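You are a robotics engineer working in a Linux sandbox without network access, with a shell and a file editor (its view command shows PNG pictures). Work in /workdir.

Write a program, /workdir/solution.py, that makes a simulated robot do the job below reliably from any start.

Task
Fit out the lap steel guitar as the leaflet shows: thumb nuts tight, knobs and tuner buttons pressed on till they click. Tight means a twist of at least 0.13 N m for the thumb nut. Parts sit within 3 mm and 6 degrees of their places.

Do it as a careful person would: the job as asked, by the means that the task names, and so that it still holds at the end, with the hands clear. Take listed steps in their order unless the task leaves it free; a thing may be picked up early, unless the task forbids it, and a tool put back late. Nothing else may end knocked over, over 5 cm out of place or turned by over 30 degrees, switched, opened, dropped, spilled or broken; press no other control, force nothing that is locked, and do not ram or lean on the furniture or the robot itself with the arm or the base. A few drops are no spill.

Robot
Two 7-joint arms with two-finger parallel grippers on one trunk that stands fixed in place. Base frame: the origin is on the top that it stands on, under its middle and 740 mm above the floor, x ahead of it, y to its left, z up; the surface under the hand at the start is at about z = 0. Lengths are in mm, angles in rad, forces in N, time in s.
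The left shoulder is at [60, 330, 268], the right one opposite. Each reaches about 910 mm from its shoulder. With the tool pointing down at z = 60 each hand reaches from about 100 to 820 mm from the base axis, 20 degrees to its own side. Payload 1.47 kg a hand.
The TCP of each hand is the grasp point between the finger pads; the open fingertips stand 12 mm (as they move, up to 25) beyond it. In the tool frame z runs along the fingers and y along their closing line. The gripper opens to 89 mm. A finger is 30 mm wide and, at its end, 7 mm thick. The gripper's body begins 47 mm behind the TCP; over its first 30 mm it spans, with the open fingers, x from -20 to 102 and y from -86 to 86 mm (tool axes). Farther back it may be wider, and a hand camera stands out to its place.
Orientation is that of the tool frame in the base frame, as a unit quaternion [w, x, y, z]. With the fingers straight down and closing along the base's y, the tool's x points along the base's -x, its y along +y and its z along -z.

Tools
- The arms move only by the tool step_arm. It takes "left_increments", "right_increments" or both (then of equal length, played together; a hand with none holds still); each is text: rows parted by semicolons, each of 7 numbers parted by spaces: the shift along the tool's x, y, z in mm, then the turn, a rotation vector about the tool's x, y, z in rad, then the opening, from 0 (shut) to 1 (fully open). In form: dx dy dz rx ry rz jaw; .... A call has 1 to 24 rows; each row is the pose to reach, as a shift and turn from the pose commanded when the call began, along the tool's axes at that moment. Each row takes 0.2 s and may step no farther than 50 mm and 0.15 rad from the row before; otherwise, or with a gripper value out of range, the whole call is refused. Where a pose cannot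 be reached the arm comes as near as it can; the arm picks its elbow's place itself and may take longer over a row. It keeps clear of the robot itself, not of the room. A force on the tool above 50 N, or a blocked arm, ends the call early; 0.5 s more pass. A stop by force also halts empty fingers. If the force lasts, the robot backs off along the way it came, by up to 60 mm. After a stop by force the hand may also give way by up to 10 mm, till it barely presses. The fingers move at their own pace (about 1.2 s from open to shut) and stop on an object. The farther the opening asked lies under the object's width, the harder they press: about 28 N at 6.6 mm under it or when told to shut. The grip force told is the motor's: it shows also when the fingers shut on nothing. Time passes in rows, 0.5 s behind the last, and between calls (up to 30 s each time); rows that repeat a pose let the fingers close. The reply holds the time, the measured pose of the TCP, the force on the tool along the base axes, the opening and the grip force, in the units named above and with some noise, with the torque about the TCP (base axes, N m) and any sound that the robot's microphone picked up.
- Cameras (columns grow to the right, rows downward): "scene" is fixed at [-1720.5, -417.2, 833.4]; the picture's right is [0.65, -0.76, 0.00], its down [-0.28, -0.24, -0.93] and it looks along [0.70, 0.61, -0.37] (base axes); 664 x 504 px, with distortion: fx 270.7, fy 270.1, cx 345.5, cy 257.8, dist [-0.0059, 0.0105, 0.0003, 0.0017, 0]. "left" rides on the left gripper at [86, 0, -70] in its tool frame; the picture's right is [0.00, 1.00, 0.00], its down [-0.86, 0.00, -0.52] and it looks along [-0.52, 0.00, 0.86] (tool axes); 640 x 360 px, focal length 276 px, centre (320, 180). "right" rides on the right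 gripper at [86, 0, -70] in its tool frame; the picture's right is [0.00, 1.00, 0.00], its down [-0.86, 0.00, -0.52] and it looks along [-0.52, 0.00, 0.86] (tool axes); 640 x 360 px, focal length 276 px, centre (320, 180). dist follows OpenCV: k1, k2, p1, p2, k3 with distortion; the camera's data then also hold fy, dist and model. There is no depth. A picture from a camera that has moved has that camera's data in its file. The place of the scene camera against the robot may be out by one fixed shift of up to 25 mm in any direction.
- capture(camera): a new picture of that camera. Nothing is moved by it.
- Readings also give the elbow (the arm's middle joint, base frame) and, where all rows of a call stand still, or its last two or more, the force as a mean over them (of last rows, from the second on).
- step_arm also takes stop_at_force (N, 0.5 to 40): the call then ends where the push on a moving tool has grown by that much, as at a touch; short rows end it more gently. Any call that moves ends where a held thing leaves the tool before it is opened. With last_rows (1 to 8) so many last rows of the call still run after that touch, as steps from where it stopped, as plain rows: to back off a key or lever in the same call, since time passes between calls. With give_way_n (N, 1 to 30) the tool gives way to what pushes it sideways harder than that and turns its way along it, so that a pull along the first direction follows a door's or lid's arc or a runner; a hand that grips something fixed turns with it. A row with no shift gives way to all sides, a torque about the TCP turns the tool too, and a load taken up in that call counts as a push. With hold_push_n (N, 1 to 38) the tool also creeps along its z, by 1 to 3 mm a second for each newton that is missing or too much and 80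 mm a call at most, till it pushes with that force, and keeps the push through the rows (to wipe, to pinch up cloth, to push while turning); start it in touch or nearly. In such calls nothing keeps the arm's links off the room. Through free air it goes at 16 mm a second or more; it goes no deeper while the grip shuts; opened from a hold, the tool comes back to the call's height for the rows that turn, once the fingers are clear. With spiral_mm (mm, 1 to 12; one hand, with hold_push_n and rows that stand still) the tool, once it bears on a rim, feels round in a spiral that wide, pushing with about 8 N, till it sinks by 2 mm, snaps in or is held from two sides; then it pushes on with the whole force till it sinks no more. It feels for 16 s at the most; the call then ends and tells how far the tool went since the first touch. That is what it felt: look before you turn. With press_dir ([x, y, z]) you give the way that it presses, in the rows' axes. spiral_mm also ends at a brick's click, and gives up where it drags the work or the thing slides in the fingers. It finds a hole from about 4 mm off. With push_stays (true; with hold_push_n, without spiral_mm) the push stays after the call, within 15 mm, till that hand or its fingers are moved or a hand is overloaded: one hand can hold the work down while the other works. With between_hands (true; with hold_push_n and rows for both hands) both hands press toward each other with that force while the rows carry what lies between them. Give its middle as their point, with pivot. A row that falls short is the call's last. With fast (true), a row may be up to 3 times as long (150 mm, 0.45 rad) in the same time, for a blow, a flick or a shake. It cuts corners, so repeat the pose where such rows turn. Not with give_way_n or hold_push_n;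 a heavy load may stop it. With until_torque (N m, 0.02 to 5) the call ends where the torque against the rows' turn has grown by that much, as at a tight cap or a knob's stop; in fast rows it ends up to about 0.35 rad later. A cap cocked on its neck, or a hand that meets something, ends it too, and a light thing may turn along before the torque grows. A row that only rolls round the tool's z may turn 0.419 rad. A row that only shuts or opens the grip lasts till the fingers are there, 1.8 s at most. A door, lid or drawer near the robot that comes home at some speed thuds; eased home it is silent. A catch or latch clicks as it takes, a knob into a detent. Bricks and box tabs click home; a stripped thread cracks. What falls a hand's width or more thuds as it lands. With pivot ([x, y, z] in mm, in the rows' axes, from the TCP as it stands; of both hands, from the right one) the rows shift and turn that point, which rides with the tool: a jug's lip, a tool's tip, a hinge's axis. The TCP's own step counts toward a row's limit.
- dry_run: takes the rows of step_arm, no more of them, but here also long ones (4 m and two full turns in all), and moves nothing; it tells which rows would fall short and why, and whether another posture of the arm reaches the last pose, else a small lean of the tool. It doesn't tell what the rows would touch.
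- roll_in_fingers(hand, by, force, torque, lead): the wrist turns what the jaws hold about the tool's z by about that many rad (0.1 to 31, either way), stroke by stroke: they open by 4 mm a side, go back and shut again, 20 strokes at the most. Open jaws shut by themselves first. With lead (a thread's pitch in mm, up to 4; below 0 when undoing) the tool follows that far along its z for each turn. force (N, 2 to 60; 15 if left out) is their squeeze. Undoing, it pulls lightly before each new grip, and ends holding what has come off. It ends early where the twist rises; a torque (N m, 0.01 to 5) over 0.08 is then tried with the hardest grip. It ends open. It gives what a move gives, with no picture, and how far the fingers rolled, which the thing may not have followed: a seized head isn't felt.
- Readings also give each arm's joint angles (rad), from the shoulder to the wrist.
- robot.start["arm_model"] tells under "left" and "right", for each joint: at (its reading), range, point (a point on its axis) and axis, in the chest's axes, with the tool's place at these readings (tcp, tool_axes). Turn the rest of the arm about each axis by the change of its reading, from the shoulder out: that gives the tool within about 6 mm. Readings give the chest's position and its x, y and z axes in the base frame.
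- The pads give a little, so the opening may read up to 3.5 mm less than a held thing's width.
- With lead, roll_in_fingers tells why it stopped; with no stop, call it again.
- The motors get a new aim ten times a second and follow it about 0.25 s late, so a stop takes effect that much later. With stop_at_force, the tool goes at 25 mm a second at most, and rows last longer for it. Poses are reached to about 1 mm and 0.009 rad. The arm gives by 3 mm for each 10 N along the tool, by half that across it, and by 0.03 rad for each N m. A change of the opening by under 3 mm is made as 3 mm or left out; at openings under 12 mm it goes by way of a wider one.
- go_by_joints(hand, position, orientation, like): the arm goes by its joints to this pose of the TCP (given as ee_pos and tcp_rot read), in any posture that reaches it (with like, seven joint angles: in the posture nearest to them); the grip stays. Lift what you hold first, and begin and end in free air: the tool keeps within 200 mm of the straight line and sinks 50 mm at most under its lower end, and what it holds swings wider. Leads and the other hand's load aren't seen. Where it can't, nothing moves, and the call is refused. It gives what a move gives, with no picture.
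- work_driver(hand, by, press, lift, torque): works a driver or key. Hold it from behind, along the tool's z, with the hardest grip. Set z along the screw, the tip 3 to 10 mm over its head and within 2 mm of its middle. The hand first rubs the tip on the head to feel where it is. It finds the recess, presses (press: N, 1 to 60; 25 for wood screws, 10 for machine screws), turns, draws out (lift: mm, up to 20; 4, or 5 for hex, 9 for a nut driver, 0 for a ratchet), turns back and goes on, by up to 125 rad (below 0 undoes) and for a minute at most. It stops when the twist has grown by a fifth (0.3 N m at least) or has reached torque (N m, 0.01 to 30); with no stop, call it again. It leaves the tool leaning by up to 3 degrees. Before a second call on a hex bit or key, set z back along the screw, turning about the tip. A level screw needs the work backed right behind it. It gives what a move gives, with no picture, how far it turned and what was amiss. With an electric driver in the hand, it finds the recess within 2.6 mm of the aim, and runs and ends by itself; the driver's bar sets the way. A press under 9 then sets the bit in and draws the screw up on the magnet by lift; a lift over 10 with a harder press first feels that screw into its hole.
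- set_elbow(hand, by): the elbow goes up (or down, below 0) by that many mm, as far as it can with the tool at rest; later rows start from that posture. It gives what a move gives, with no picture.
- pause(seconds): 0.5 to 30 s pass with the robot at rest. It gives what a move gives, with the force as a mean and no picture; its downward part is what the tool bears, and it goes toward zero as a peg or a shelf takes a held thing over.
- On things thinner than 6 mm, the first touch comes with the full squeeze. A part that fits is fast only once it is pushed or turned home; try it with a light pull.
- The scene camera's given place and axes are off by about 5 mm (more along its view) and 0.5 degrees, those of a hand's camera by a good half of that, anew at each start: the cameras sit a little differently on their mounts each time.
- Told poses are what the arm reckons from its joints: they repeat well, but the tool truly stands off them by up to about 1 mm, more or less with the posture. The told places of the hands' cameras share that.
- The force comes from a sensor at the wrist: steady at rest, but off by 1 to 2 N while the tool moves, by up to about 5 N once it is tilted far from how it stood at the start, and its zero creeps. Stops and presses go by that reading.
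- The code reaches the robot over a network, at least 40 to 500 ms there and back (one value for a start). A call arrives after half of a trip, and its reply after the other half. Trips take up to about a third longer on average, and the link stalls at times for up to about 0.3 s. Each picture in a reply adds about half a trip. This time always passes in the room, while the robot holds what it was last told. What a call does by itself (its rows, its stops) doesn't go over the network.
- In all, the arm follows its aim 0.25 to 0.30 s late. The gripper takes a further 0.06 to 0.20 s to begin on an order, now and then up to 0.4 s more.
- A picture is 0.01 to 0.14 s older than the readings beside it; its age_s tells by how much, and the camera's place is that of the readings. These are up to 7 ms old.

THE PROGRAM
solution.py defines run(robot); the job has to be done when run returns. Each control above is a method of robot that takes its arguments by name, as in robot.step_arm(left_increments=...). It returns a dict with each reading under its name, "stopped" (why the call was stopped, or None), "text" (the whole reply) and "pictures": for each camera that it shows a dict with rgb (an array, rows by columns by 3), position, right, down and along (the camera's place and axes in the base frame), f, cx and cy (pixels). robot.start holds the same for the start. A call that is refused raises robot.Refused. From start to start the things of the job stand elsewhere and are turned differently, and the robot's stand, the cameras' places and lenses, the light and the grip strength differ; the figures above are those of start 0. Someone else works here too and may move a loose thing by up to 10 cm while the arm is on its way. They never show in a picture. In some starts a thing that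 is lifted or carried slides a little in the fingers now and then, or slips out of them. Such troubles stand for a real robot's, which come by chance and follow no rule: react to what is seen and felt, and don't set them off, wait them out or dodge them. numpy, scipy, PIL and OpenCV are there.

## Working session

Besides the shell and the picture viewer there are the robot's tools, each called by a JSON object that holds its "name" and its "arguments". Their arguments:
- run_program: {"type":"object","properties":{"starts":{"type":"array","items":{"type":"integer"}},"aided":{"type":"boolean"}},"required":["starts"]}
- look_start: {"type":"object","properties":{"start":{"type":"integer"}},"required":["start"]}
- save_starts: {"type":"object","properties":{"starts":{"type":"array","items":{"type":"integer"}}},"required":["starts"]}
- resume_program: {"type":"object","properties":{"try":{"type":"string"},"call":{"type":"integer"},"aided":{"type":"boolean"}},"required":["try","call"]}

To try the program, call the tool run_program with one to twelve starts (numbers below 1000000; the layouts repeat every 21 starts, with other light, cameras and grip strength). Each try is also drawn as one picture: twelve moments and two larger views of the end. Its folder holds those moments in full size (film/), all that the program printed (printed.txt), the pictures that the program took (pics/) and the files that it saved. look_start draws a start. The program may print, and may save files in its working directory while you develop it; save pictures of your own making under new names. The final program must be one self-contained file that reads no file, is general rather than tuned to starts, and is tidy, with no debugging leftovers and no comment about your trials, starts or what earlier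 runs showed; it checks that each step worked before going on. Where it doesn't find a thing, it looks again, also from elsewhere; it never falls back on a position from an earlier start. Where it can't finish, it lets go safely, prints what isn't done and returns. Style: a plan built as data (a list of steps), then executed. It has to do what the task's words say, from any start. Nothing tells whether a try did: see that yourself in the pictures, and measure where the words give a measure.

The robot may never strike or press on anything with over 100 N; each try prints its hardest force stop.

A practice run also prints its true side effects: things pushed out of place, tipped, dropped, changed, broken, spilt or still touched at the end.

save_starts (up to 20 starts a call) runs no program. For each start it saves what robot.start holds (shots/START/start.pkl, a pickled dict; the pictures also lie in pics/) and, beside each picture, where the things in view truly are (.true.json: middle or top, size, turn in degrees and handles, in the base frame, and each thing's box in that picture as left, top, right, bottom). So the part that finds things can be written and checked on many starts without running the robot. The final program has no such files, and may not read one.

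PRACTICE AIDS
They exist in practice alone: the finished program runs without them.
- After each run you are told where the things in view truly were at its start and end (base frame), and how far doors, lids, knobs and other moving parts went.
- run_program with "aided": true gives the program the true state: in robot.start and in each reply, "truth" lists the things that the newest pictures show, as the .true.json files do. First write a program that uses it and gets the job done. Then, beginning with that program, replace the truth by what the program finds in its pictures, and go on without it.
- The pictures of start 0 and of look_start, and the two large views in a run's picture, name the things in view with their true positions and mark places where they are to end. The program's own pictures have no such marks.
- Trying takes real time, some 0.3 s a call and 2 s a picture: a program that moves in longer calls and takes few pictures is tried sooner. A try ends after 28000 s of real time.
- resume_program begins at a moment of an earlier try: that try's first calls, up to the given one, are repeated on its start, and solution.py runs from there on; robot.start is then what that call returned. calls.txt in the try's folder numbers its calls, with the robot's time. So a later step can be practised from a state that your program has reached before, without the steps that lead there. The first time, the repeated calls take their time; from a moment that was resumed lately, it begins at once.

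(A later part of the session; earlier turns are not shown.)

```bash
cd /workdir; ls; wc -l src/*; cat build.sh
```

```text
b_base.py
ba.py
body.py
brief.sh
build.sh
cal.pkl
crop.py
data
dev.py
devshapes.py
e1.py
ed.py
edge0.py
geo1.npy
geo1.py
geo2.pkl
geo2.py
kin0.py
layouts.py
lib0.py
mont.py
o1.txt
o2.txt
o3.txt
o4.txt
off.py
pics
pl.py
rect.py
runs
shapes.pkl
shots
solution.py
src
src_bak1
src_bak2
src_bak3
src_bak4
start0
story.sh
t.py
t1.py
t_body.py
t_cal.py
t_cand.py
t_det.py
t_fall.py
t_fall2.py
t_fit.py
t_guard.py
t_guard2.py
t_hold.py
t_k.py
t_nb.py
t_plan.py
t_r.py
t_right.py
t_route.py
t_sc.py
t_survey.py
t_und.py
v
x_drop.py
x_guard.py
x_ref.py
x_slip.py
x_stat.py
zoom.py
  267 src/a_geometry.py
  138 src/b_shapes.py
  339 src/c_vision.py
  184 src/d_arm.py
  335 src/e_planner.py
  674 src/f_job.py
 1937 total
#!/bin/bash
cd /workdir; cat src/[a-f]_*.py > solution.py
[ "$1" = dev ] && cat dev.py >> solution.py
[ -n "$2" ] && cat "$2" >> solution.py
python3 -c "import solution" && wc -l solution.py
```

```bash
cd /workdir; cat src/a_geometry.py src/b_shapes.py
```

```text
"""Fits out the lap steel guitar with two arms and their hand cameras.

The job is the list PLAN. Every thing is known by its shape alone: it is found by its colour and placed exactly by
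laying its edges over the pictures. Lengths are in mm, forces in N, and angles in degrees unless a name says rad.
"""
import math
from contextlib import suppress
from dataclasses import dataclass, replace
from functools import lru_cache
from itertools import product

import cv2
import numpy as np
from scipy.spatial.transform import Rotation

# ------------------------------------------------------------------------------------------------------- poses

UP = np.array([0.0, 0.0, 1.0])


def frame(axes, place):
    T = np.eye(4)
    T[:3, :3], T[:3, 3] = axes, place
    return T


def pose(x=0, y=0, z=0, yaw=0, pitch=0, roll=0):
    return frame(Rotation.from_euler("ZYX", [yaw, pitch, roll], degrees=True).as_matrix(), [x, y, z])


def inverse(T):
    return frame(T[:3, :3].T, -T[:3, :3].T @ T[:3, 3])


def apply(T, points):
    return np.asarray(points, float) @ T[:3, :3].T + T[:3, 3]


def shifted(T, by):
    return frame(T[:3, :3], T[:3, 3] + by)


def nudged(T, step, about):
    """T after a shift step[:3] and a turn step[3:] (rotation vector, rad) about the given point."""
    turn = Rotation.from_rotvec(step[3:]).as_matrix()
    return frame(turn @ T[:3, :3], turn @ (T[:3, 3] - about) + about + step[:3])


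def rotation_rad(T):
    return Rotation.from_matrix(T[:3, :3]).as_rotvec()


def offset(a, b):
    """How far two poses are apart: in mm, and in degrees."""
    return np.linalg.norm(a[:3, 3] - b[:3, 3]), math.degrees(np.linalg.norm(rotation_rad(inverse(a) @ b)))


def angle_between(a, b):
    return math.degrees(math.acos(np.clip(np.dot(a, b), -1, 1)))


def yaw_of(T, axis=0):
    return math.degrees(math.atan2(T[1, axis], T[0, axis]))


def tilt_of(T):
    return angle_between(T[:3, 2], UP)


def tool_pose(x, y, z, heading, lean=0):
    """Fingers down, with the camera on the side of `heading` and the wrist leaning that way by `lean`."""
    return pose(x, y, z, heading, lean, 180)


# ------------------------------------------------------------------------------------------------------ solids
# A solid is a row: its axes (9), middle (3), half sizes (3) and the radius of its upright corners (1).


def solid(T, size, radius=0):
    return np.r_[T[:3, :3].ravel(), T[:3, 3], np.divide(size, 2), radius][None]


def block(x, y, bottom, top, length, width, radius=0, yaw=0):
    return solid(pose(x, y, (bottom + top) / 2, yaw), [length, width, top - bottom], radius)


def post(x, y, bottom, top, radius):
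    return block(x, y, bottom, top, 2 * radius, 2 * radius, radius)


def joined(*groups):
    return np.vstack([np.zeros((0, 16)), *groups])


def placed(T, solids):
    axes = (T[:3, :3] @ solids[:, :9].reshape(-1, 3, 3)).reshape(-1, 9)
    return np.hstack([axes, apply(T, solids[:, 9:12]), solids[:, 12:]])


def swollen(solids, by):
    return solids + np.r_[np.zeros(12), [by] * 4]


def in_solid_axes(solids, points):
    return (points[None] - solids[:, None, 9:12]) @ solids[:, :9].reshape(-1, 3, 3)


def distances(solids, points):
    """The signed distance from each solid (rows) to each point (columns)."""
    radius = solids[:, 15:]
    x, y, z = np.moveaxis(np.abs(in_solid_axes(solids, points)) - solids[:, None, 12:15], 2, 0)

    def corner(a, b):
        return np.hypot(np.maximum(a, 0), np.maximum(b, 0)) + np.minimum(np.maximum(a, b), 0)

    return corner(corner(x + radius, y + radius) - radius, z)


def clearance(solids, points, limit=30.0):
    """The least distance between the solids and the points, told up to the limit."""
    middle = (points.min(0) + points.max(0)) / 2
    near = distances(solids, middle[None])[:, 0] < np.linalg.norm(points - middle, axis=1).max() + limit
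    return float(distances(solids[near], points).min(initial=limit))


def tops(solids):
    return solids[:, 11] + (np.abs(solids[:, 6:9]) * solids[:, 12:15]).sum(1)


def hidden(solids, points, eye, margin=0.5):
    """Which points the solids hide from the eye. Round solids count as eight-sided."""
    sides = np.array([[1, 0, 0], [0, 1, 0], [0, 0, 1], [0.7071, 0.7071, 0], [0.7071, -0.7071, 0]]).T
    slant = (solids[:, 12:14].sum(1) - 2 * solids[:, 15]) * 0.7071 + solids[:, 15]
    half = np.column_stack([solids[:, 12:15], slant, slant])[:, None] + margin
    start = in_solid_axes(solids, eye[None]) @ sides
    way = in_solid_axes(solids, points) @ sides - start + 1e-9
    a, b = (-half - start) / way, (half - start) / way
    enters, leaves = np.minimum(a, b).max(2), np.maximum(a, b).min(2)
    return ((enters < leaves) & (leaves > 0) & (enters < 1 - 2 / np.linalg.norm(points - eye, axis=1))).any(0)


def skin(solids, most=7, spacing=4.0):
    """Points spread over the surfaces of the solids."""
    points = []
    for row in solids:
        half, radius = row[12:15], row[15]
        counts = np.clip(np.ceil(2 * half / spacing).astype(int) + 1, 2, most)
        grid = np.stack(np.meshgrid(*[np.linspace(-1, 1, n) for n in counts]), -1).reshape(-1, 3)
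        grid = grid[np.abs(grid).max(1) > 0.999] * half
        over = np.sign(grid[:, :2]) * np.maximum(np.abs(grid[:, :2]) - (half[:2] - radius), 0)
        grid[:, :2] -= over * np.maximum(1 - radius / (np.linalg.norm(over, axis=1, keepdims=True) + 1e-9), 0)
        points.append(grid @ row[:9].reshape(3, 3).T + row[9:12])
    return np.vstack(points)


# ------------------------------------------------------------------------------------------------------- edges
# An edge point is a row: its place (3), its direction (3), the normals of the two faces that meet there (6),
# whether it shows only on the outline (1), and whether it bounds a dark (1) or a bright (-1) mark, or neither (0).

DARK, BRIGHT = 1, -1


def line(a, b, faces=(UP, UP), outline=0, mark=0, gap=2.5):
    a, b = np.array(a, float), np.array(b, float)
    length = np.linalg.norm(b - a)
    count = max(2, round(length / gap))
    along = 0.06 + 0.88 * (np.arange(count)[:, None] + 0.5) / count
    return np.hstack([a + along * (b - a), np.tile(np.r_[(b - a) / length, *faces, outline, mark], (count, 1))])


def polygon(corners, z, mark=0, gap=2.5):
    """A flat figure that faces up, with its corners counterclockwise."""
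    return np.vstack([line([*a, z], [*b, z], mark=mark, gap=gap) for a, b in zip(corners, np.roll(corners, -1, 0))])


def corners_of(x, y, length, width):
    return np.array([[1, -1], [1, 1], [-1, 1], [-1, -1]]) * [length / 2, width / 2] + [x, y]


def stripe(x, z, length, width, mark, gap):
    """The two long sides of a thin line that runs along y."""
    ends = corners_of(x, 0, width, length)
    return np.vstack([line([*ends[i], z], [*ends[i + 1], z], mark=mark, gap=gap) for i in (0, 2)])


def box(length, width, bottom, top, gap=2.5):
    """The twelve edges of a box; the long ones are sampled more thinly, so that the ends have a say."""
    corners = corners_of(0, 0, length, width)
    normals = [[1, 0, 0], [0, 1, 0], [-1, 0, 0], [0, -1, 0]]
    edges = []
    for i, (a, b) in enumerate(zip(corners, np.roll(corners, -1, 0))):
        step = gap * (1.5 if i % 2 else 0.8)
        edges += [line([*a, top], [*b, top], (normals[i], UP), gap=step),
                  line([*a, bottom], [*b, bottom], (normals[i], -UP), gap=step),
                  line([*a, bottom], [*a, top], (normals[i], normals[i - 1]), outline=1, gap=gap)]
    return np.vstack(edges)


def ring(x, y, z, radius, count=12, faces=((0, 1), (0, 1)), outline=0, mark=0):
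    """A level circle; each face's normal is given as (outward, up)."""
    angle = (np.arange(count) + 0.5) * 2 * np.pi / count
    out = np.column_stack([np.cos(angle), np.sin(angle), 0 * angle])
    return np.hstack([[x, y, z] + radius * out, np.cross(UP, out), *[out * a + UP * b for a, b in faces],
                      np.tile([outline, mark], (count, 1))])


def flank(x, y, low, high, gap=1.5, facets=24):
    """The outline of a cone's side between two (radius, height) points."""
    def out(i):
        return np.array([math.cos(2 * math.pi * i / facets), math.sin(2 * math.pi * i / facets), 0])

    def normal(i):
        return out(i) * (high[1] - low[1]) + UP * (low[0] - high[0])

    return np.vstack([line([x, y, low[1]] + low[0] * out(i), [x, y, high[1]] + high[0] * out(i),
                           (normal(i - 0.5), normal(i + 0.5)), outline=1, gap=gap) for i in range(facets)])


def turned(*profile):
    """The edges of a round part, from its (radius, height) profile, bottom to top."""
    steps = list(zip(profile, profile[1:]))
    normals = [(0, -1)] + [(b[1] - a[1], a[0] - b[0]) for a, b in steps] + [(0, 1)]
    rings = [ring(0, 0, z, r, 32, normals[i:i + 2], outline=0 < i < len(steps)) for i, (r, z) in enumerate(profile)]
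    return np.vstack(rings + [flank(0, 0, a, b) for a, b in steps if b[1] - a[1] > 2])


def moved(T, edges):
    turned_vectors = (edges[:, :12].reshape(-1, 3) @ T[:3, :3].T).reshape(-1, 12)
    turned_vectors[:, :3] += T[:3, 3]
    return np.hstack([turned_vectors, edges[:, 12:]])


# -------------------------------------------------------------------------------------------------------- hand

FULL_OPENING = 88.8
FINGER_HALF_WIDTH = 15
CAMERA = pose(86, 0, -70, 90, 0, -31.15)


def fingertip(opening):
    """How far the fingertips stand beyond the TCP."""
    return math.sqrt(55 ** 2 - (35.5 - (FULL_OPENING - opening) / 2) ** 2) - 30


def finger_solids(opening):
    """The fingers and their links, in the tool frame."""
    tip, solids = fingertip(opening), []
    base = np.array([opening / 2 + 9, tip - 41])
    knuckle = np.array([48 + 0.32 * opening, -38 - 0.36 * opening]) + [-3, 0]
    link, (y, z) = knuckle - base, (knuckle + base) / 2
    for side in (-1, 1):
        solids += [block(0, side * (opening / 2 + 3.5), tip - 11, tip, 2 * FINGER_HALF_WIDTH, 7),
                   block(0, side * (opening / 2 + 6), tip - 44, tip - 11, 2 * FINGER_HALF_WIDTH + 1, 12),
                   solid(pose(0, side * y, z, roll=side * math.degrees(math.atan2(link[1], link[0]))),
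                         [19, np.linalg.norm(link) + 20, 20])]
    return joined(*solids)


PALM = joined(block(0, 0, -100, -47, 62, 102, 12), block(0, 0, -165, -100, 76, 102, 25),
              block(-45, 0, -122, -85, 26, 36), solid(pose(92, 0, -83, pitch=-31), [32, 32, 32]),
              block(55, 0, -110, -92, 60, 30), post(0, 0, -270, -165, 41))
PALM_SKIN = skin(PALM, 5)


@lru_cache(maxsize=None)
def finger_skin(opening):
    return skin(finger_solids(opening), 6, 6.0)


# ------------------------------------------------------------------------------------------------------ shapes
# A part's origin is the middle of its underside and its x runs along it. The body's y runs toward its head.
# A colour is a range of log(red / green), of log(green / blue) and of log(green), each less that of the table.

CREAM = ((-0.30, -0.10), (-0.35, 0.0), (-0.5, 1.0))
STEEL = ((-0.35, -0.10), (-0.50, -0.05), (-1.0, 1.0))
BLACK = ((-0.35, -0.08), (-0.50, -0.08), (-3.0, -0.5))
BRASS = ((-0.15, 0.14), (0.35, 2.0), (-1.0, 1.0))
MAROON = ((-0.03, 0.45), (-0.45, -0.03), (-2.0, -0.5))
SLATE = ((-1.2, -0.35), (-0.9, -0.25), (-1.5, 0.3))
MAHOGANY = ((0.17, 0.50), (0.10, 0.60), (-0.9, 0.3))


@dataclass(eq=False)
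class Shape:
    name: str
    size: tuple
    colour: tuple
    edges: list
    solids: list
    repeat: int = 180  # the turn about z after which it looks the same; 0 if it is round
    grip_height: float = 0.0  # the fingertips stay this far above its underside
    stand: np.ndarray = None  # the rest that it is laid out on, if any

    def __post_init__(self):
        self.edges, self.solids = np.vstack(self.edges), joined(*self.solids)
        self.round = self.repeat == 0
        self.middle = np.array([0, 0, self.size[2] / 2])
        cloud = np.random.default_rng(0).uniform(-0.5, 0.5, (3000, 3)) * self.size + self.middle
        self.core = cloud[distances(self.solids, cloud).min(0) < -1.2][:250]
        self.skin = skin(self.solids, 25)
        first, second = (self.edges[:, i:i + 3] @ [0.53, 0.07, 0.85] > 0 for i in (6, 9))
        facing = np.where(self.edges[:, 12] > 0, first != second, first | second)
        self.edges_in_view = facing.sum() * min(1, 200 / max(self.size))
        self.tumbles = self.size[1] < 2 * self.size[2]  # it may come to lie on its side or upside down


def stand(span, width):
    return joined(block(0, 0, 0, 9, span, 9), *[block(end * span / 2, 0, 0, 12, 10, width) for end in (-1, 1)])


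def holes(z, radius, xs, mark=0):
    return [ring(x, 0, z, radius, 12, mark=mark) for x in xs]


def bore(radius):
    """The mouth of a hole in a part's underside."""
    return moved(pose(roll=180), ring(0, 0, 0, radius, 20, mark=DARK))


def fretboard_edges():
    frets = 212.5 - 578.5 * (1 - 2 ** (-np.arange(22) / 12))
    inlays = [(n, 0) for n in (3, 5, 7, 9, 15, 17, 19)] + [(12, -12.8), (12, 12.8)]
    diamond = np.array([[4.7, 0], [0, 10], [-4.7, 0], [0, -10]])
    return [box(410, 58, 0, 6, 6), *holes(6, 3, (162.5, -147.5), DARK),
            *[stripe(x, 6, 54, 2.3, BRIGHT, 13) for x in frets[1:]],
            *[polygon(diamond + [(frets[n - 1] + frets[n]) / 2, y], 6, BRIGHT, 6) for n, y in inlays]]


def bridge_edges():
    slopes = [(0, -1, 1), (0, 1, 1)]
    gables = [line([x, 4.85 * slope[1], 12], [x, 0, 16.9], ((x, 0, 0), slope))
              for x in (-19.2, 19.2) for slope in slopes]
    return [box(83.5, 25.7, 0.2, 12, 3), *holes(12, 3.1, (-30, 30)), polygon(corners_of(0, 0, 38.4, 9.7), 12), *gables,
            line([-19.2, 0, 16.9], [19.2, 0, 16.9], slopes), *[moved(pose(x), bore(3.1)) for x in (-30, 30)]]


def body_edges():
    side = np.array([(48, -380), (60, -378.4), (71, -372.3), (80, -362), (84, -347), (84, -208), (82.3, -192),
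                     (78.8, -176), (63.5, -131), (45.7, -80), (40.6, -63), (37.7, -47), (36.6, -30), (34.2, 230),
                     (36.2, 245), (41.3, 268), (44, 283), (43.5, 355), (42.4, 368), (37.4, 377.5), (27, 380)])
    outline = np.vstack([side, side[::-1] * [-1, 1]])
    edges = [line([*a, z], [*b, z], ([b[1] - a[1], a[0] - b[0], 0], face), outline=1, gap=12)
             for a, b in zip(outline, np.roll(outline, -1, 0)) for z, face in ((39.5, UP), (0, -UP))]
    edges += [ring(x, -363.1, 40, 2, 8, mark=DARK) for x in STRINGS]
    edges += [polygon(corners_of(0, -273, 70.9, 22.7), 40), polygon(corners_of(0, 245, 58.6, 8.5), 40)]
    edges += [line([-15, y, 40], [15, y, 40]) for y in (271, 371)]
    edges += [flank(x, y, (2.55, 46), (2.55, 56), 2.5) for x, y in STUDS]
    for x, y in TUNERS:
        edges += [polygon(corners_of(x, y, 17.9, 20.1), 48), flank(x, y, (2.3, 52), (2.3, 57))]
    for x, y in POTS:
        edges += [flank(x, y, (2.85, 45), (2.85, 52), 2), ring(x, y, 56.2, 1.85, 8)]
    for x, y in DOWELS:
        edges += [ring(x, y, 40, 2.75, 10, ((1, 0), (1, 0))), ring(x, y, 46, 1.85, 8)]
    return edges


STRINGS = range(-25, 26, 10)
DOWELS = [(0, 195), (0, -115)]
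STUDS = [(-30, -337), (30, -337)]
POTS = [(64, -217), (64, -277)]
TUNERS = [(x, y) for x in (28, -28) for y in (357, 321, 285)]

BODY = Shape("body", (168, 760, 40), MAHOGANY, body_edges(),
             [block(0, -277, 0, 40, 168, 206, 35), block(0, 90, 0, 40, 73, 580), block(0, 320, 0, 40, 88, 120, 15),
              *[block(side * 36, -136, 0, 40, 54, 160, yaw=side * 19) for side in (-1, 1)],
              *[block(x, y, 40, 48, 18, 20) for x, y in TUNERS], *[post(x, y, 48, 60, 2.4) for x, y in TUNERS],
              *[post(x, y, 40, 60, 2.6) for x, y in STUDS], *[post(x, y, 40, 56, 2.9) for x, y in POTS],
              *[post(x, y, 40, 46, 2.8) for x, y in DOWELS]], repeat=360)
BULK = BODY.solids[BODY.solids[:, 12] > 5]  # without the pins, which go through parts
HOLLOWS = joined(block(0, -273, 26, 41, 71, 23), block(0, 245, 32, 41, 59, 9))
# The slanted and curved stretches of the outline tell too little about the body's place along its length.
SHARP = (BODY.edges[:, 2] >= 40) | (np.abs(BODY.edges[:, 3:5]).max(1) > 0.9999)
BODY_MARKS = Shape("body", BODY.size, MAHOGANY, [BODY.edges[SHARP]], [BODY.solids], repeat=360)
FRETBOARD = Shape("fretboard", (410, 58, 6), BLACK, fretboard_edges(), [block(0, 0, 0, 6, 410, 58)],
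                  repeat=360, grip_height=1.2, stand=stand(260, 70))
NUT_BAR = Shape("bone nut bar", (58, 8, 23), CREAM,
                [box(57.7, 7.9, 0.4, 22.8), *[stripe(0.96 * x, 23, 6, 1.1, DARK, 2) for x in STRINGS]],
                [block(0, 0, 0, 23, 58, 8)], grip_height=16.5)
PICKUP = Shape("pickup", (70, 22, 29), BLACK, [box(69, 21.2, 0.7, 28.4, 3), *holes(29.3, 2.7, STRINGS, BRIGHT)],
               [block(0, 0, 0, 29, 70, 22)], grip_height=17)
PLATE = Shape("control plate", (104, 28, 4), STEEL, [box(103.7, 27.7, 0.3, 3.9, 3), *holes(4, 3.35, (-30, 30))],
              [block(0, 0, 0, 4, 104, 28)], grip_height=0.7, stand=stand(70, 40))
SURROUND = Shape("pickup surround", (88, 42, 9), CREAM,
                 [box(87.7, 41.6, 0.5, 8.85, 3), polygon(corners_of(0, 0, 71.2, 23.4), 8.9, gap=3)],
                 [block(x, 0, 0, 9, 8.5, 42) for x in (-39.75, 39.75)]
                 + [block(0, y, 0, 9, 88, 9.5) for y in (-16.25, 16.25)], grip_height=2)
BRIDGE = Shape("bridge", (84, 26, 17), STEEL, bridge_edges(),
               [block(0, 0, 0, 12, 84, 26), solid(pose(z=12, roll=45), [38.4, 7, 7])], grip_height=3)
THUMB_NUT = Shape("thumb nut", (18, 18, 14), BRASS,
                  [turned((9.05, 0.7), (9.05, 12.4), (8.5, 14)), ring(0, 0, 14, 2.55, 20, mark=DARK), bore(3.25)],
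                  [post(0, 0, 0, 14, 9)], repeat=0, grip_height=4)
KNOB = Shape("control knob", (23, 23, 18), MAROON, [turned((11.45, 0), (11.5, 14.4), (10, 18)), bore(3.3)],
             [post(0, 0, 0, 18, 11.5)], repeat=0, grip_height=5.5)
BUTTON = Shape("tuner button", (16, 16, 19), CREAM, [turned((7.5, 0), (8, 4), (8, 15), (6.05, 19)), bore(2.8)],
               [post(0, 0, 0, 19, 8)], repeat=0, grip_height=5)

BYSTANDERS = [Shape("packet of strings", (110, 110, 18), SLATE, [box(110, 110, 0, 18, 5)],
                    [block(0, 0, 0, 18, 114, 114)]),
              Shape("tin of wax", (90, 90, 32), STEEL, [ring(0, 0, 31.5, 44.5, 60)], [post(0, 0, 0, 33, 46)], repeat=0)]

ROBOT = joined(*[post(60, y, 0, top, radius) for y in (-330, 330) for top, radius in ((330, 49), (9, 63))],
               *[block(-12, y, 0, 46, 60, 52) for y in (-330, 330)],
               post(0, 0, 0, 55, 50), post(0, 0, 55, 85, 42), block(-5, 0, 78, 108, 150, 56), post(0, 0, 108, 500, 25))
TABLE = block(0, 0, -50, 0, 3000, 3000)
BACKDROP = solid(pose(100, 0, 0, pitch=28) @ pose(100, 0, 140), [200, 900, 320])  # room left for the leaflet's easel
```

```bash
cd /workdir; cat src/c_vision.py
```

```text
# ------------------------------------------------------------------------------------------------------ vision


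def sample(image, pixels, method=cv2.INTER_LINEAR):
    return cv2.remap(image, pixels.astype("f4"), None, method)


class View:
    """A picture of a hand camera, prepared for comparing shapes with it."""

    def __init__(self, arm, picture):
        self.arm = arm
        rgb = picture["rgb"].astype("f4")
        self.size = np.array(rgb.shape[1::-1])
        self.focal, self.centre = picture["f"], np.array([picture["cx"], picture["cy"]]) - 0.5
        axes = Rotation.from_matrix(np.array([picture[k] for k in ("right", "down", "along")]).T).as_matrix()
        self.told = frame(axes, picture["position"]) @ inverse(CAMERA)
        self.fingers = finger_solids(arm.opening)
        self.tone = cv2.GaussianBlur(np.sqrt(rgb + 6), (0, 0), 0.6)
        red, green, blue = cv2.split(np.log(cv2.GaussianBlur(rgb, (0, 0), 0.7) + 8))
        self.colour, self.likenesses = cv2.merge([red - green, green - blue, green]), {}
        self.glare = np.float32(rgb.max(2) > 245)
        across, down = (cv2.Sobel(self.tone, -1, *order) / 8 for order in ((1, 0), (0, 1)))
        a, b, c = (across ** 2).sum(2), (down ** 2).sum(2), (across * down).sum(2)
        self.grain = cv2.GaussianBlur(cv2.merge([a - b, 2 * c]) / (a + b + 0.1)[..., None], (0, 0), 1.0)

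    @property
    def tool(self):
        return shifted(self.told, -self.arm.camera_bias)

    @property
    def camera(self):
        return self.tool @ self.arm.mount

    def project(self, points):
        local = apply(inverse(self.camera), points)
        return local[..., :2] / np.maximum(local[..., 2:], 1) * self.focal + self.centre

    def pixel_rates(self, points, about):
        """How the pixels of the points move with a shift, and with a turn about the given point: (n, 2, 6)."""
        camera = self.camera
        local = apply(inverse(camera), points)
        shift = (camera[:3, :2].T - (local[:, :2] / local[:, 2:])[..., None] * camera[:3, 2])
        shift *= self.focal / local[:, 2, None, None]
        return np.concatenate([shift, np.cross((points - about)[:, None], shift)], 2)

    def pixel_moves(self, points, about, steps):
        return np.moveaxis(self.pixel_rates(points, about) @ steps, 2, 0)

    def shows(self, points, others):
        """Which points lie in the picture with nothing before them."""
        pixels = self.project(points)
        seen = ((pixels > 6) & (pixels < self.size - 7)).all(1)
        seen[seen] = ~hidden(joined(others, placed(self.tool, self.fingers)), points[seen], self.camera[:3, 3])
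        return seen

    def visible(self, edges, others):
        sight = self.camera[:3, 3] - edges[:, :3]
        first, second = (edges[:, 6:9] * sight).sum(1) > 0, (edges[:, 9:12] * sight).sum(1) > 0
        side_on = np.linalg.norm(np.cross(edges[:, 3:6], sight), axis=1) > 0.2 * np.linalg.norm(sight, axis=1)
        edges = edges[np.where(edges[:, 12] > 0, first != second, first | second) & side_on]
        return edges[self.shows(edges[:, :3], others)]

    def across(self, edges):
        """The pixels of the edge points, and the unit normals of the edges there."""
        pixels = self.project(edges[:, :3])
        way = self.project(edges[:, :3] + 0.1 * edges[:, 3:6]) - pixels
        return pixels, way[:, ::-1] * [-1, 1] / (np.linalg.norm(way, axis=1, keepdims=True) + 1e-12)

    def match(self, edges, reach, about):
        """For each edge point: how far off (px) the picture's edge lies, how clear it is, and the point's rates."""
        if not len(edges):
            return np.zeros(0), np.zeros(0), np.zeros((0, 6))
        pixels, normals = self.across(edges)
        steps = np.arange(-reach - 1, reach + 1.01, 0.25)
        scan = pixels[:, None] + normals[:, None] * steps[:, None]
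        along = normals[:, None, ::-1] * [1, -1]
        profile = sum(sample(self.tone, scan + along * side, cv2.INTER_CUBIC) for side in (-0.7, 0, 0.7)) / 3
        change = profile[:, 6:] - profile[:, :-6]
        slope, steps = np.linalg.norm(change, axis=2), steps[4:-4]
        before, here, after = slope[:, :-2], slope[:, 1:-1], slope[:, 2:]
        peak = (here > before) & (here >= after) & (change[:, 1:-1].sum(2) * edges[:, 13:] >= 0)
        best = np.arange(len(edges)), (peak * here * np.exp(-0.5 * (steps / reach) ** 2)).argmax(1)
        fine = 0.5 * (after[best] - before[best]) / np.maximum(2 * here[best] - before[best] - after[best], 1e-6)
        clear = peak[best] * here[best] ** 2 / (here[best] ** 2 + 0.6 ** 2)
        rates = np.einsum("ni,nij->nj", normals, self.pixel_rates(edges[:, :3], about))
        return steps[best[1]] + 0.25 * np.clip(fine, -1, 1), clear, rates

    def likeness(self, colour):
        """Per pixel, from 0 to 1, how well it agrees with a range of colours told against the table's."""
        if colour not in self.likenesses:
            low, high = np.array(colour, "f4").T + self.arm.table_colour
            excess = np.maximum(np.maximum(low - self.colour, self.colour - high), 0) / np.float32([0.03, 0.05, 0.15])
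            self.likenesses[colour] = np.exp(-0.5 * (excess ** 2).sum(2))
        return self.likenesses[colour]

    def uncovered(self, others):
        """Per pixel, 1 where neither the fingers nor the given solids are."""
        mask = np.ones(self.size[::-1], "f4")
        for row in joined(others, placed(self.tool, self.fingers)):
            points = skin(row[None], 5 if row[15] else 3)
            points = points[apply(inverse(self.camera), points)[:, 2] > 10]
            if len(points) > 2:
                cv2.fillConvexPoly(mask, cv2.convexHull(np.int32(self.project(points).round())), 0)
        return mask


def table_colour(views):
    """The colour in which one camera sees the table."""
    grid = np.array([[x, y, 0] for x in range(100, 331, 10) for y in range(-450, 451, 10)], float)
    seen = [sample(view.colour, view.project(grid)[None])[0][view.shows(grid, ROBOT)] for view in views]
    if sum(map(len, seen)) < 100:
        raise Trouble("too little of the table was seen")
    return np.median(np.vstack(seen), 0)


@dataclass
class Sighting:
    pose: np.ndarray
    fit: float = 0.0  # the share of the edges in view that the pictures bear out
    share: float = 0.0  # the number of edge points in view, against those of the whole shape
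    colour: float = 0.0

    @property
    def score(self):
        return self.fit * min(1.0, self.share / 0.5) * min(1.0, 0.5 + self.colour)

    @property
    def evidence(self):
        """Grows with each edge that is borne out, so it also tells a marked face from a plain one."""
        return (self.fit - 0.4) * self.share * min(1.0, 0.5 + self.colour)


SURE = 0.45  # a sighting with a lower score is not believed
SCATTER = np.vstack([np.zeros(6), np.random.default_rng(0).uniform(-2, 2, (1500, 6))])


def edge_weights(miss, clear, reach):
    return clear / (1 + (miss / (0.2 * reach + 0.1)) ** 2) / 0.5 ** 2


def agreement(shape, T, views, others, steps):
    """For each small step (6 by n) from the pose T, how well the shape's edges then run with the pictures' grain."""
    total, count = np.zeros(steps.shape[1]), 0
    for view in views:
        edges = view.visible(moved(T, shape.edges), others)
        edges = edges[::len(edges) // 160 + 1]
        if len(edges):
            pixels, normals = view.across(edges)
            nx, ny = normals.T
            grain = sample(view.grain, pixels + view.pixel_moves(edges[:, :3], apply(T, shape.middle), steps))
            total += grain[..., 0] @ (nx * nx - ny * ny) + grain[..., 1] @ (2 * nx * ny)
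            count += len(edges)
    return total / max(count, 12)


def locate(shape, guess, views, others, spread, axes=np.eye(3)):
    """Lays a shape's edges over the views. `spread` tells how far the guess may be off along and about `axes`."""
    to_world = np.kron(np.eye(2), axes) * np.multiply(spread, [1, 1, 1] + [math.pi / 180] * 3)
    middle = apply(guess, shape.middle)
    scores = agreement(shape, guess, views, others, to_world @ SCATTER.T)
    x = SCATTER[np.argmax(scores - 0.004 * (SCATTER ** 2).sum(1))].copy()

    for reach in (3, 2.5, 2, 1.5, 1.5):
        T = nudged(guess, to_world @ x, middle)
        if reach > 2:
            seen = [view.visible(moved(T, shape.edges), others) for view in views]
            seen = [moved(inverse(T), edges) for edges in seen]
        found = [view.match(moved(T, edges), reach, apply(T, shape.middle)) for view, edges in zip(views, seen)]
        miss, clear, rates = (np.concatenate(column) for column in zip(*found))
        if len(miss) < 12:
            return Sighting(guess)
        rates, step = rates @ to_world, np.zeros(6)
        for _ in range(4):
            weights = edge_weights(miss - rates @ step, clear, reach) * min(1, 60 / (len(miss) + 1))
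            step = np.linalg.solve(rates.T @ (weights[:, None] * rates) + np.eye(6), rates.T @ (weights * miss) - x)
        x += step
    T = nudged(guess, to_world @ x, middle)
    fit = (clear * np.exp(-0.5 * ((miss - rates @ step) / 0.7) ** 2)).mean()
    return Sighting(T, fit, len(miss) / shape.edges_in_view, colour_match(shape, T, views, others))


def top_layer(shape, T):
    """Points just under the surface that is up when the shape lies at T."""
    points = apply(T, shape.core)
    return points[np.argsort(-points[:, 2])[:50]]


def colour_match(shape, T, views, others):
    """How well the pictures have the shape's colour where it would be. Glare may hide any colour."""
    points, values = top_layer(shape, T), [np.zeros(0)]
    for view in views:
        seen = points[view.shows(points, others)]
        if len(seen):
            values.append(sample(np.maximum(view.likeness(shape.colour), view.glare), view.project(seen)[None])[0])
    values = np.concatenate(values)
    return values.sum() / max(len(values), 1)


def patches(shape, rest, views, masks, area, count):
    """Where in the area (x0, y0, x1, y1) the colour has the outline of the shape when that lies as `rest`."""
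    step = max(1.5, shape.size[0] / 130, shape.size[1] / 130)
    middle = np.r_[apply(rest, shape.middle)[:2], np.median(top_layer(shape, rest)[:, 2])]
    xs, ys = np.arange(area[0], area[2], step), np.arange(area[1], area[3], step)
    grid = np.stack(np.meshgrid(xs, ys, middle[2] + 2), -1)[:, :, 0]
    evidence, weight = 0, 0.3
    for view, mask in zip(views, masks):
        pixels = view.project(grid)
        evidence, weight = evidence + sample(view.likeness(shape.colour) * mask, pixels), weight + sample(mask, pixels)
    evidence = evidence / weight

    length = max(shape.size)
    ticks = np.arange(-(length / 2 + 20) // step, (length / 2 + 20) // step + 2) * step
    ticks -= ticks.mean()
    disc = np.stack(np.meshgrid(ticks, ticks, middle[2]), -1)[:, :, 0]
    gap = distances(placed(shifted(rest, [-middle[0], -middle[1], 0]), shape.solids), disc.reshape(-1, 3)).min(0)
    inside, around = gap < 0, (gap > 4) & (gap < 10 + 2 * step)
    stencil = (inside / inside.sum() - 0.7 * around / around.sum()).reshape(disc.shape[:2]).astype("f4")
    upright = abs(rest[2, 2]) > 0.9
    turns = [0] if shape.round and upright else np.arange(0, 360 if shape is BODY else 180, max(1.5, 250 / length))
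    best, yaws = np.full(evidence.shape, -1.0, "f4"), np.zeros(evidence.shape)
    for yaw in turns:
        turn = cv2.getRotationMatrix2D(((len(ticks) - 1) / 2,) * 2, -yaw, 1)
        score = cv2.filter2D(evidence, -1, cv2.warpAffine(stencil, turn, stencil.shape), borderType=cv2.BORDER_CONSTANT)
        yaws[score > best] = yaw
        best = np.maximum(best, score)

    guesses = []
    while len(guesses) < count and best.max() > 0.12:
        row, column = np.unravel_index(best.argmax(), best.shape)
        guess = pose(*grid[row, column, :2], 0, yaws[row, column]) @ shifted(rest, [-middle[0], -middle[1], 0])
        guesses.append(guess)
        cv2.circle(best, (int(column), int(row)), int(max(10, min(shape.size[:2]) / 2) / step), -1, -1)
    return guesses


def lying_spread(shape, doubt):
    """The spread of a guess for a shape that lies flat and may be off by about `doubt` mm."""
    return [doubt, doubt, 0.05, 0.01, 0.01, 0.01 if shape.round else min(6.0, 120 * doubt / max(shape.size))]


def find(shape, views, others, area, levels, count=1, hints=()):
    """The best sightings of a shape that stands upright in the area, at any of the levels, or near any of `hints`."""
    masks = [view.uncovered(others[tops(others) > min(levels) + 4]) for view in views]
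    tries = count + 3 + len(views) // 2
    guesses = [guess for z in levels for guess in patches(shape, pose(z=z), views, masks, area, tries)]
    if shape.repeat == 360:
        guesses += [guess @ pose(yaw=180) for guess in guesses]
    sightings = []
    for guess in [*hints, *guesses]:
        sighting = locate(shape, guess, views, others, lying_spread(shape, 2 + max(shape.size) / 80))
        sightings.append(locate(shape, sighting.pose, views, others, lying_spread(shape, 1.5)))
    kept = []
    for sighting in sorted(sightings, key=lambda s: -s.score):
        taken = joined(others, *[placed(other.pose, shape.solids) for other in kept])
        if len(kept) < count and sighting.score > SURE and clearance(taken, apply(sighting.pose, shape.core)) > -0.5:
            kept.append(sighting)
    return kept


def grope(shape, T, views, others, spread):
    """Works toward the pose that best covers the shape's colour and edges, by ever smaller trial steps."""
    for size in 0.62 ** np.arange(6):
        steps = (SCATTER[:400] * size * np.multiply(spread, [1, 1, 1] + [math.pi / 180] * 3)).T
        middle, points, covered = apply(T, shape.middle), apply(T, shape.core[:90]), [np.zeros((400, 1))]
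        for view in views:
            seen = points[view.shows(points, others)]
            if len(seen):
                pixels = view.project(seen) + view.pixel_moves(seen, middle, steps)
                covered.append(sample(view.likeness(shape.colour), pixels))
        scores = np.hstack(covered).mean(1) + agreement(shape, T, views, others, steps)
        T = nudged(T, steps[:, np.argsort(-scores)[:6]].mean(1), middle)
    return T


def find_fallen(shape, views, others, area, hints=()):
    """Sightings, the best first, of a shape that may lie in the area in any attitude, on the table or on something."""
    _, width, height = shape.size
    attitudes = [pose()] + [pose(0, height / 2, width / 2, roll=90)] * (shape.tumbles and not shape.round)
    guesses, centre = list(hints), shape.core.mean(0)
    for level in (0, 20, 43):
        masks = [view.uncovered(others[tops(others) > level + 4]) for view in views]
        for T in [T for A in attitudes for T in patches(shape, shifted(A, level * UP), views, masks, area, 3)]:
            turns = [T, T @ (pose(roll=180) if shape.tumbles else pose(yaw=180))]
            turns += [pose(yaw=yaw, roll=90) for yaw in range(0, 360, 60) if shape.round]
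            guesses += [frame(turn[:3, :3], apply(T, centre)) @ pose(*-centre) for turn in turns]
    swing = min(15, 900 / max(shape.size))

    def refined(poses):
        poses = [*poses, *[grope(shape, T, views, others, [4, 4, 6, 12, 12, swing]) for T in poses]]
        return sorted([locate(shape, T, views, others, [1, 1, 1, 3, 3, swing / 5]) for T in poses],
                      key=lambda s: -s.evidence)

    sightings = refined(guesses)
    for _ in range(2):
        slides = np.array([-0.06, 0, 0.06] if shape is FRETBOARD else [0]) * shape.size[0]
        again = refined([s.pose @ pose(x) for s in sightings[:4] for x in slides])
        sightings = sorted(sightings + again, key=lambda s: -s.evidence)
    return sightings


def levelled(shape, sighting, views, others, levels):
    """The sighting's pose, set exactly upright and onto one of the levels if the views bear that out."""
    T = sighting.pose
    z = min([*levels, T[2, 3]], key=lambda level: abs(level - T[2, 3]) or 2.5)
    flat = locate(shape, pose(*apply(T, shape.middle)[:2], z, yaw_of(T)), views, others, lying_spread(shape, 1.5))
    return flat.pose if tilt_of(T) < 20 and flat.fit > sighting.fit - 0.1 + tilt_of(T) / 150 else T


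def calibrate(body, T, views, others, doubt):
    """Finds the body and the true place of each camera on its hand together, from views of it from many sides."""
    arms = list({view.arm.side: view.arm for view in views}.values())
    spread = np.r_[[10, 10, 0.02, 1e-5, 1e-5, 0.05], np.tile([3, 3, 5, 0.005, 0.005, 0.005], len(arms))]
    normal, pull = np.diag(spread ** -2.0), np.zeros(len(spread))
    for view in views:
        alone = locate(body, T, [view], others, [doubt] * 3 + [0.1, 0.1, 0.3])
        if alone.fit < 0.3:
            continue
        camera = view.camera
        edges = view.visible(moved(alone.pose, body.edges), others)
        miss, clear, rates = view.match(edges, 1.5, camera[:3, 3])
        weights = edge_weights(miss, clear, 1.5)
        pixels, normals = view.across(edges)
        miss += ((pixels - view.project(apply(T @ inverse(alone.pose), edges[:, :3]))) * normals).sum(1)
        wobble = np.diag([0.3 ** -2] * 3 + [0.001 ** -2] * 3)
        known = rates.T @ (weights[:, None] * rates)
        keep = wobble @ np.linalg.inv(known + wobble)
        effect, at = np.zeros((6, len(spread))), 6 + 6 * arms.index(view.arm)
        effect[:, :6] = np.eye(6)
        effect[:3, 3:6] = np.cross(np.eye(3), camera[:3, 3] - T[:3, 3]).T
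        effect[:, at:at + 6] = -np.kron(np.eye(2), camera[:3, :3])
        normal += effect.T @ keep @ known @ effect
        pull += effect.T @ keep @ rates.T @ (weights * miss)
    step = np.linalg.solve(normal, pull)
    for arm, change in zip(arms, step[6:].reshape(-1, 6)):
        arm.mount = arm.mount @ nudged(np.eye(4), change, np.zeros(3))
    return nudged(T, step[:6], T[:3, 3])
```

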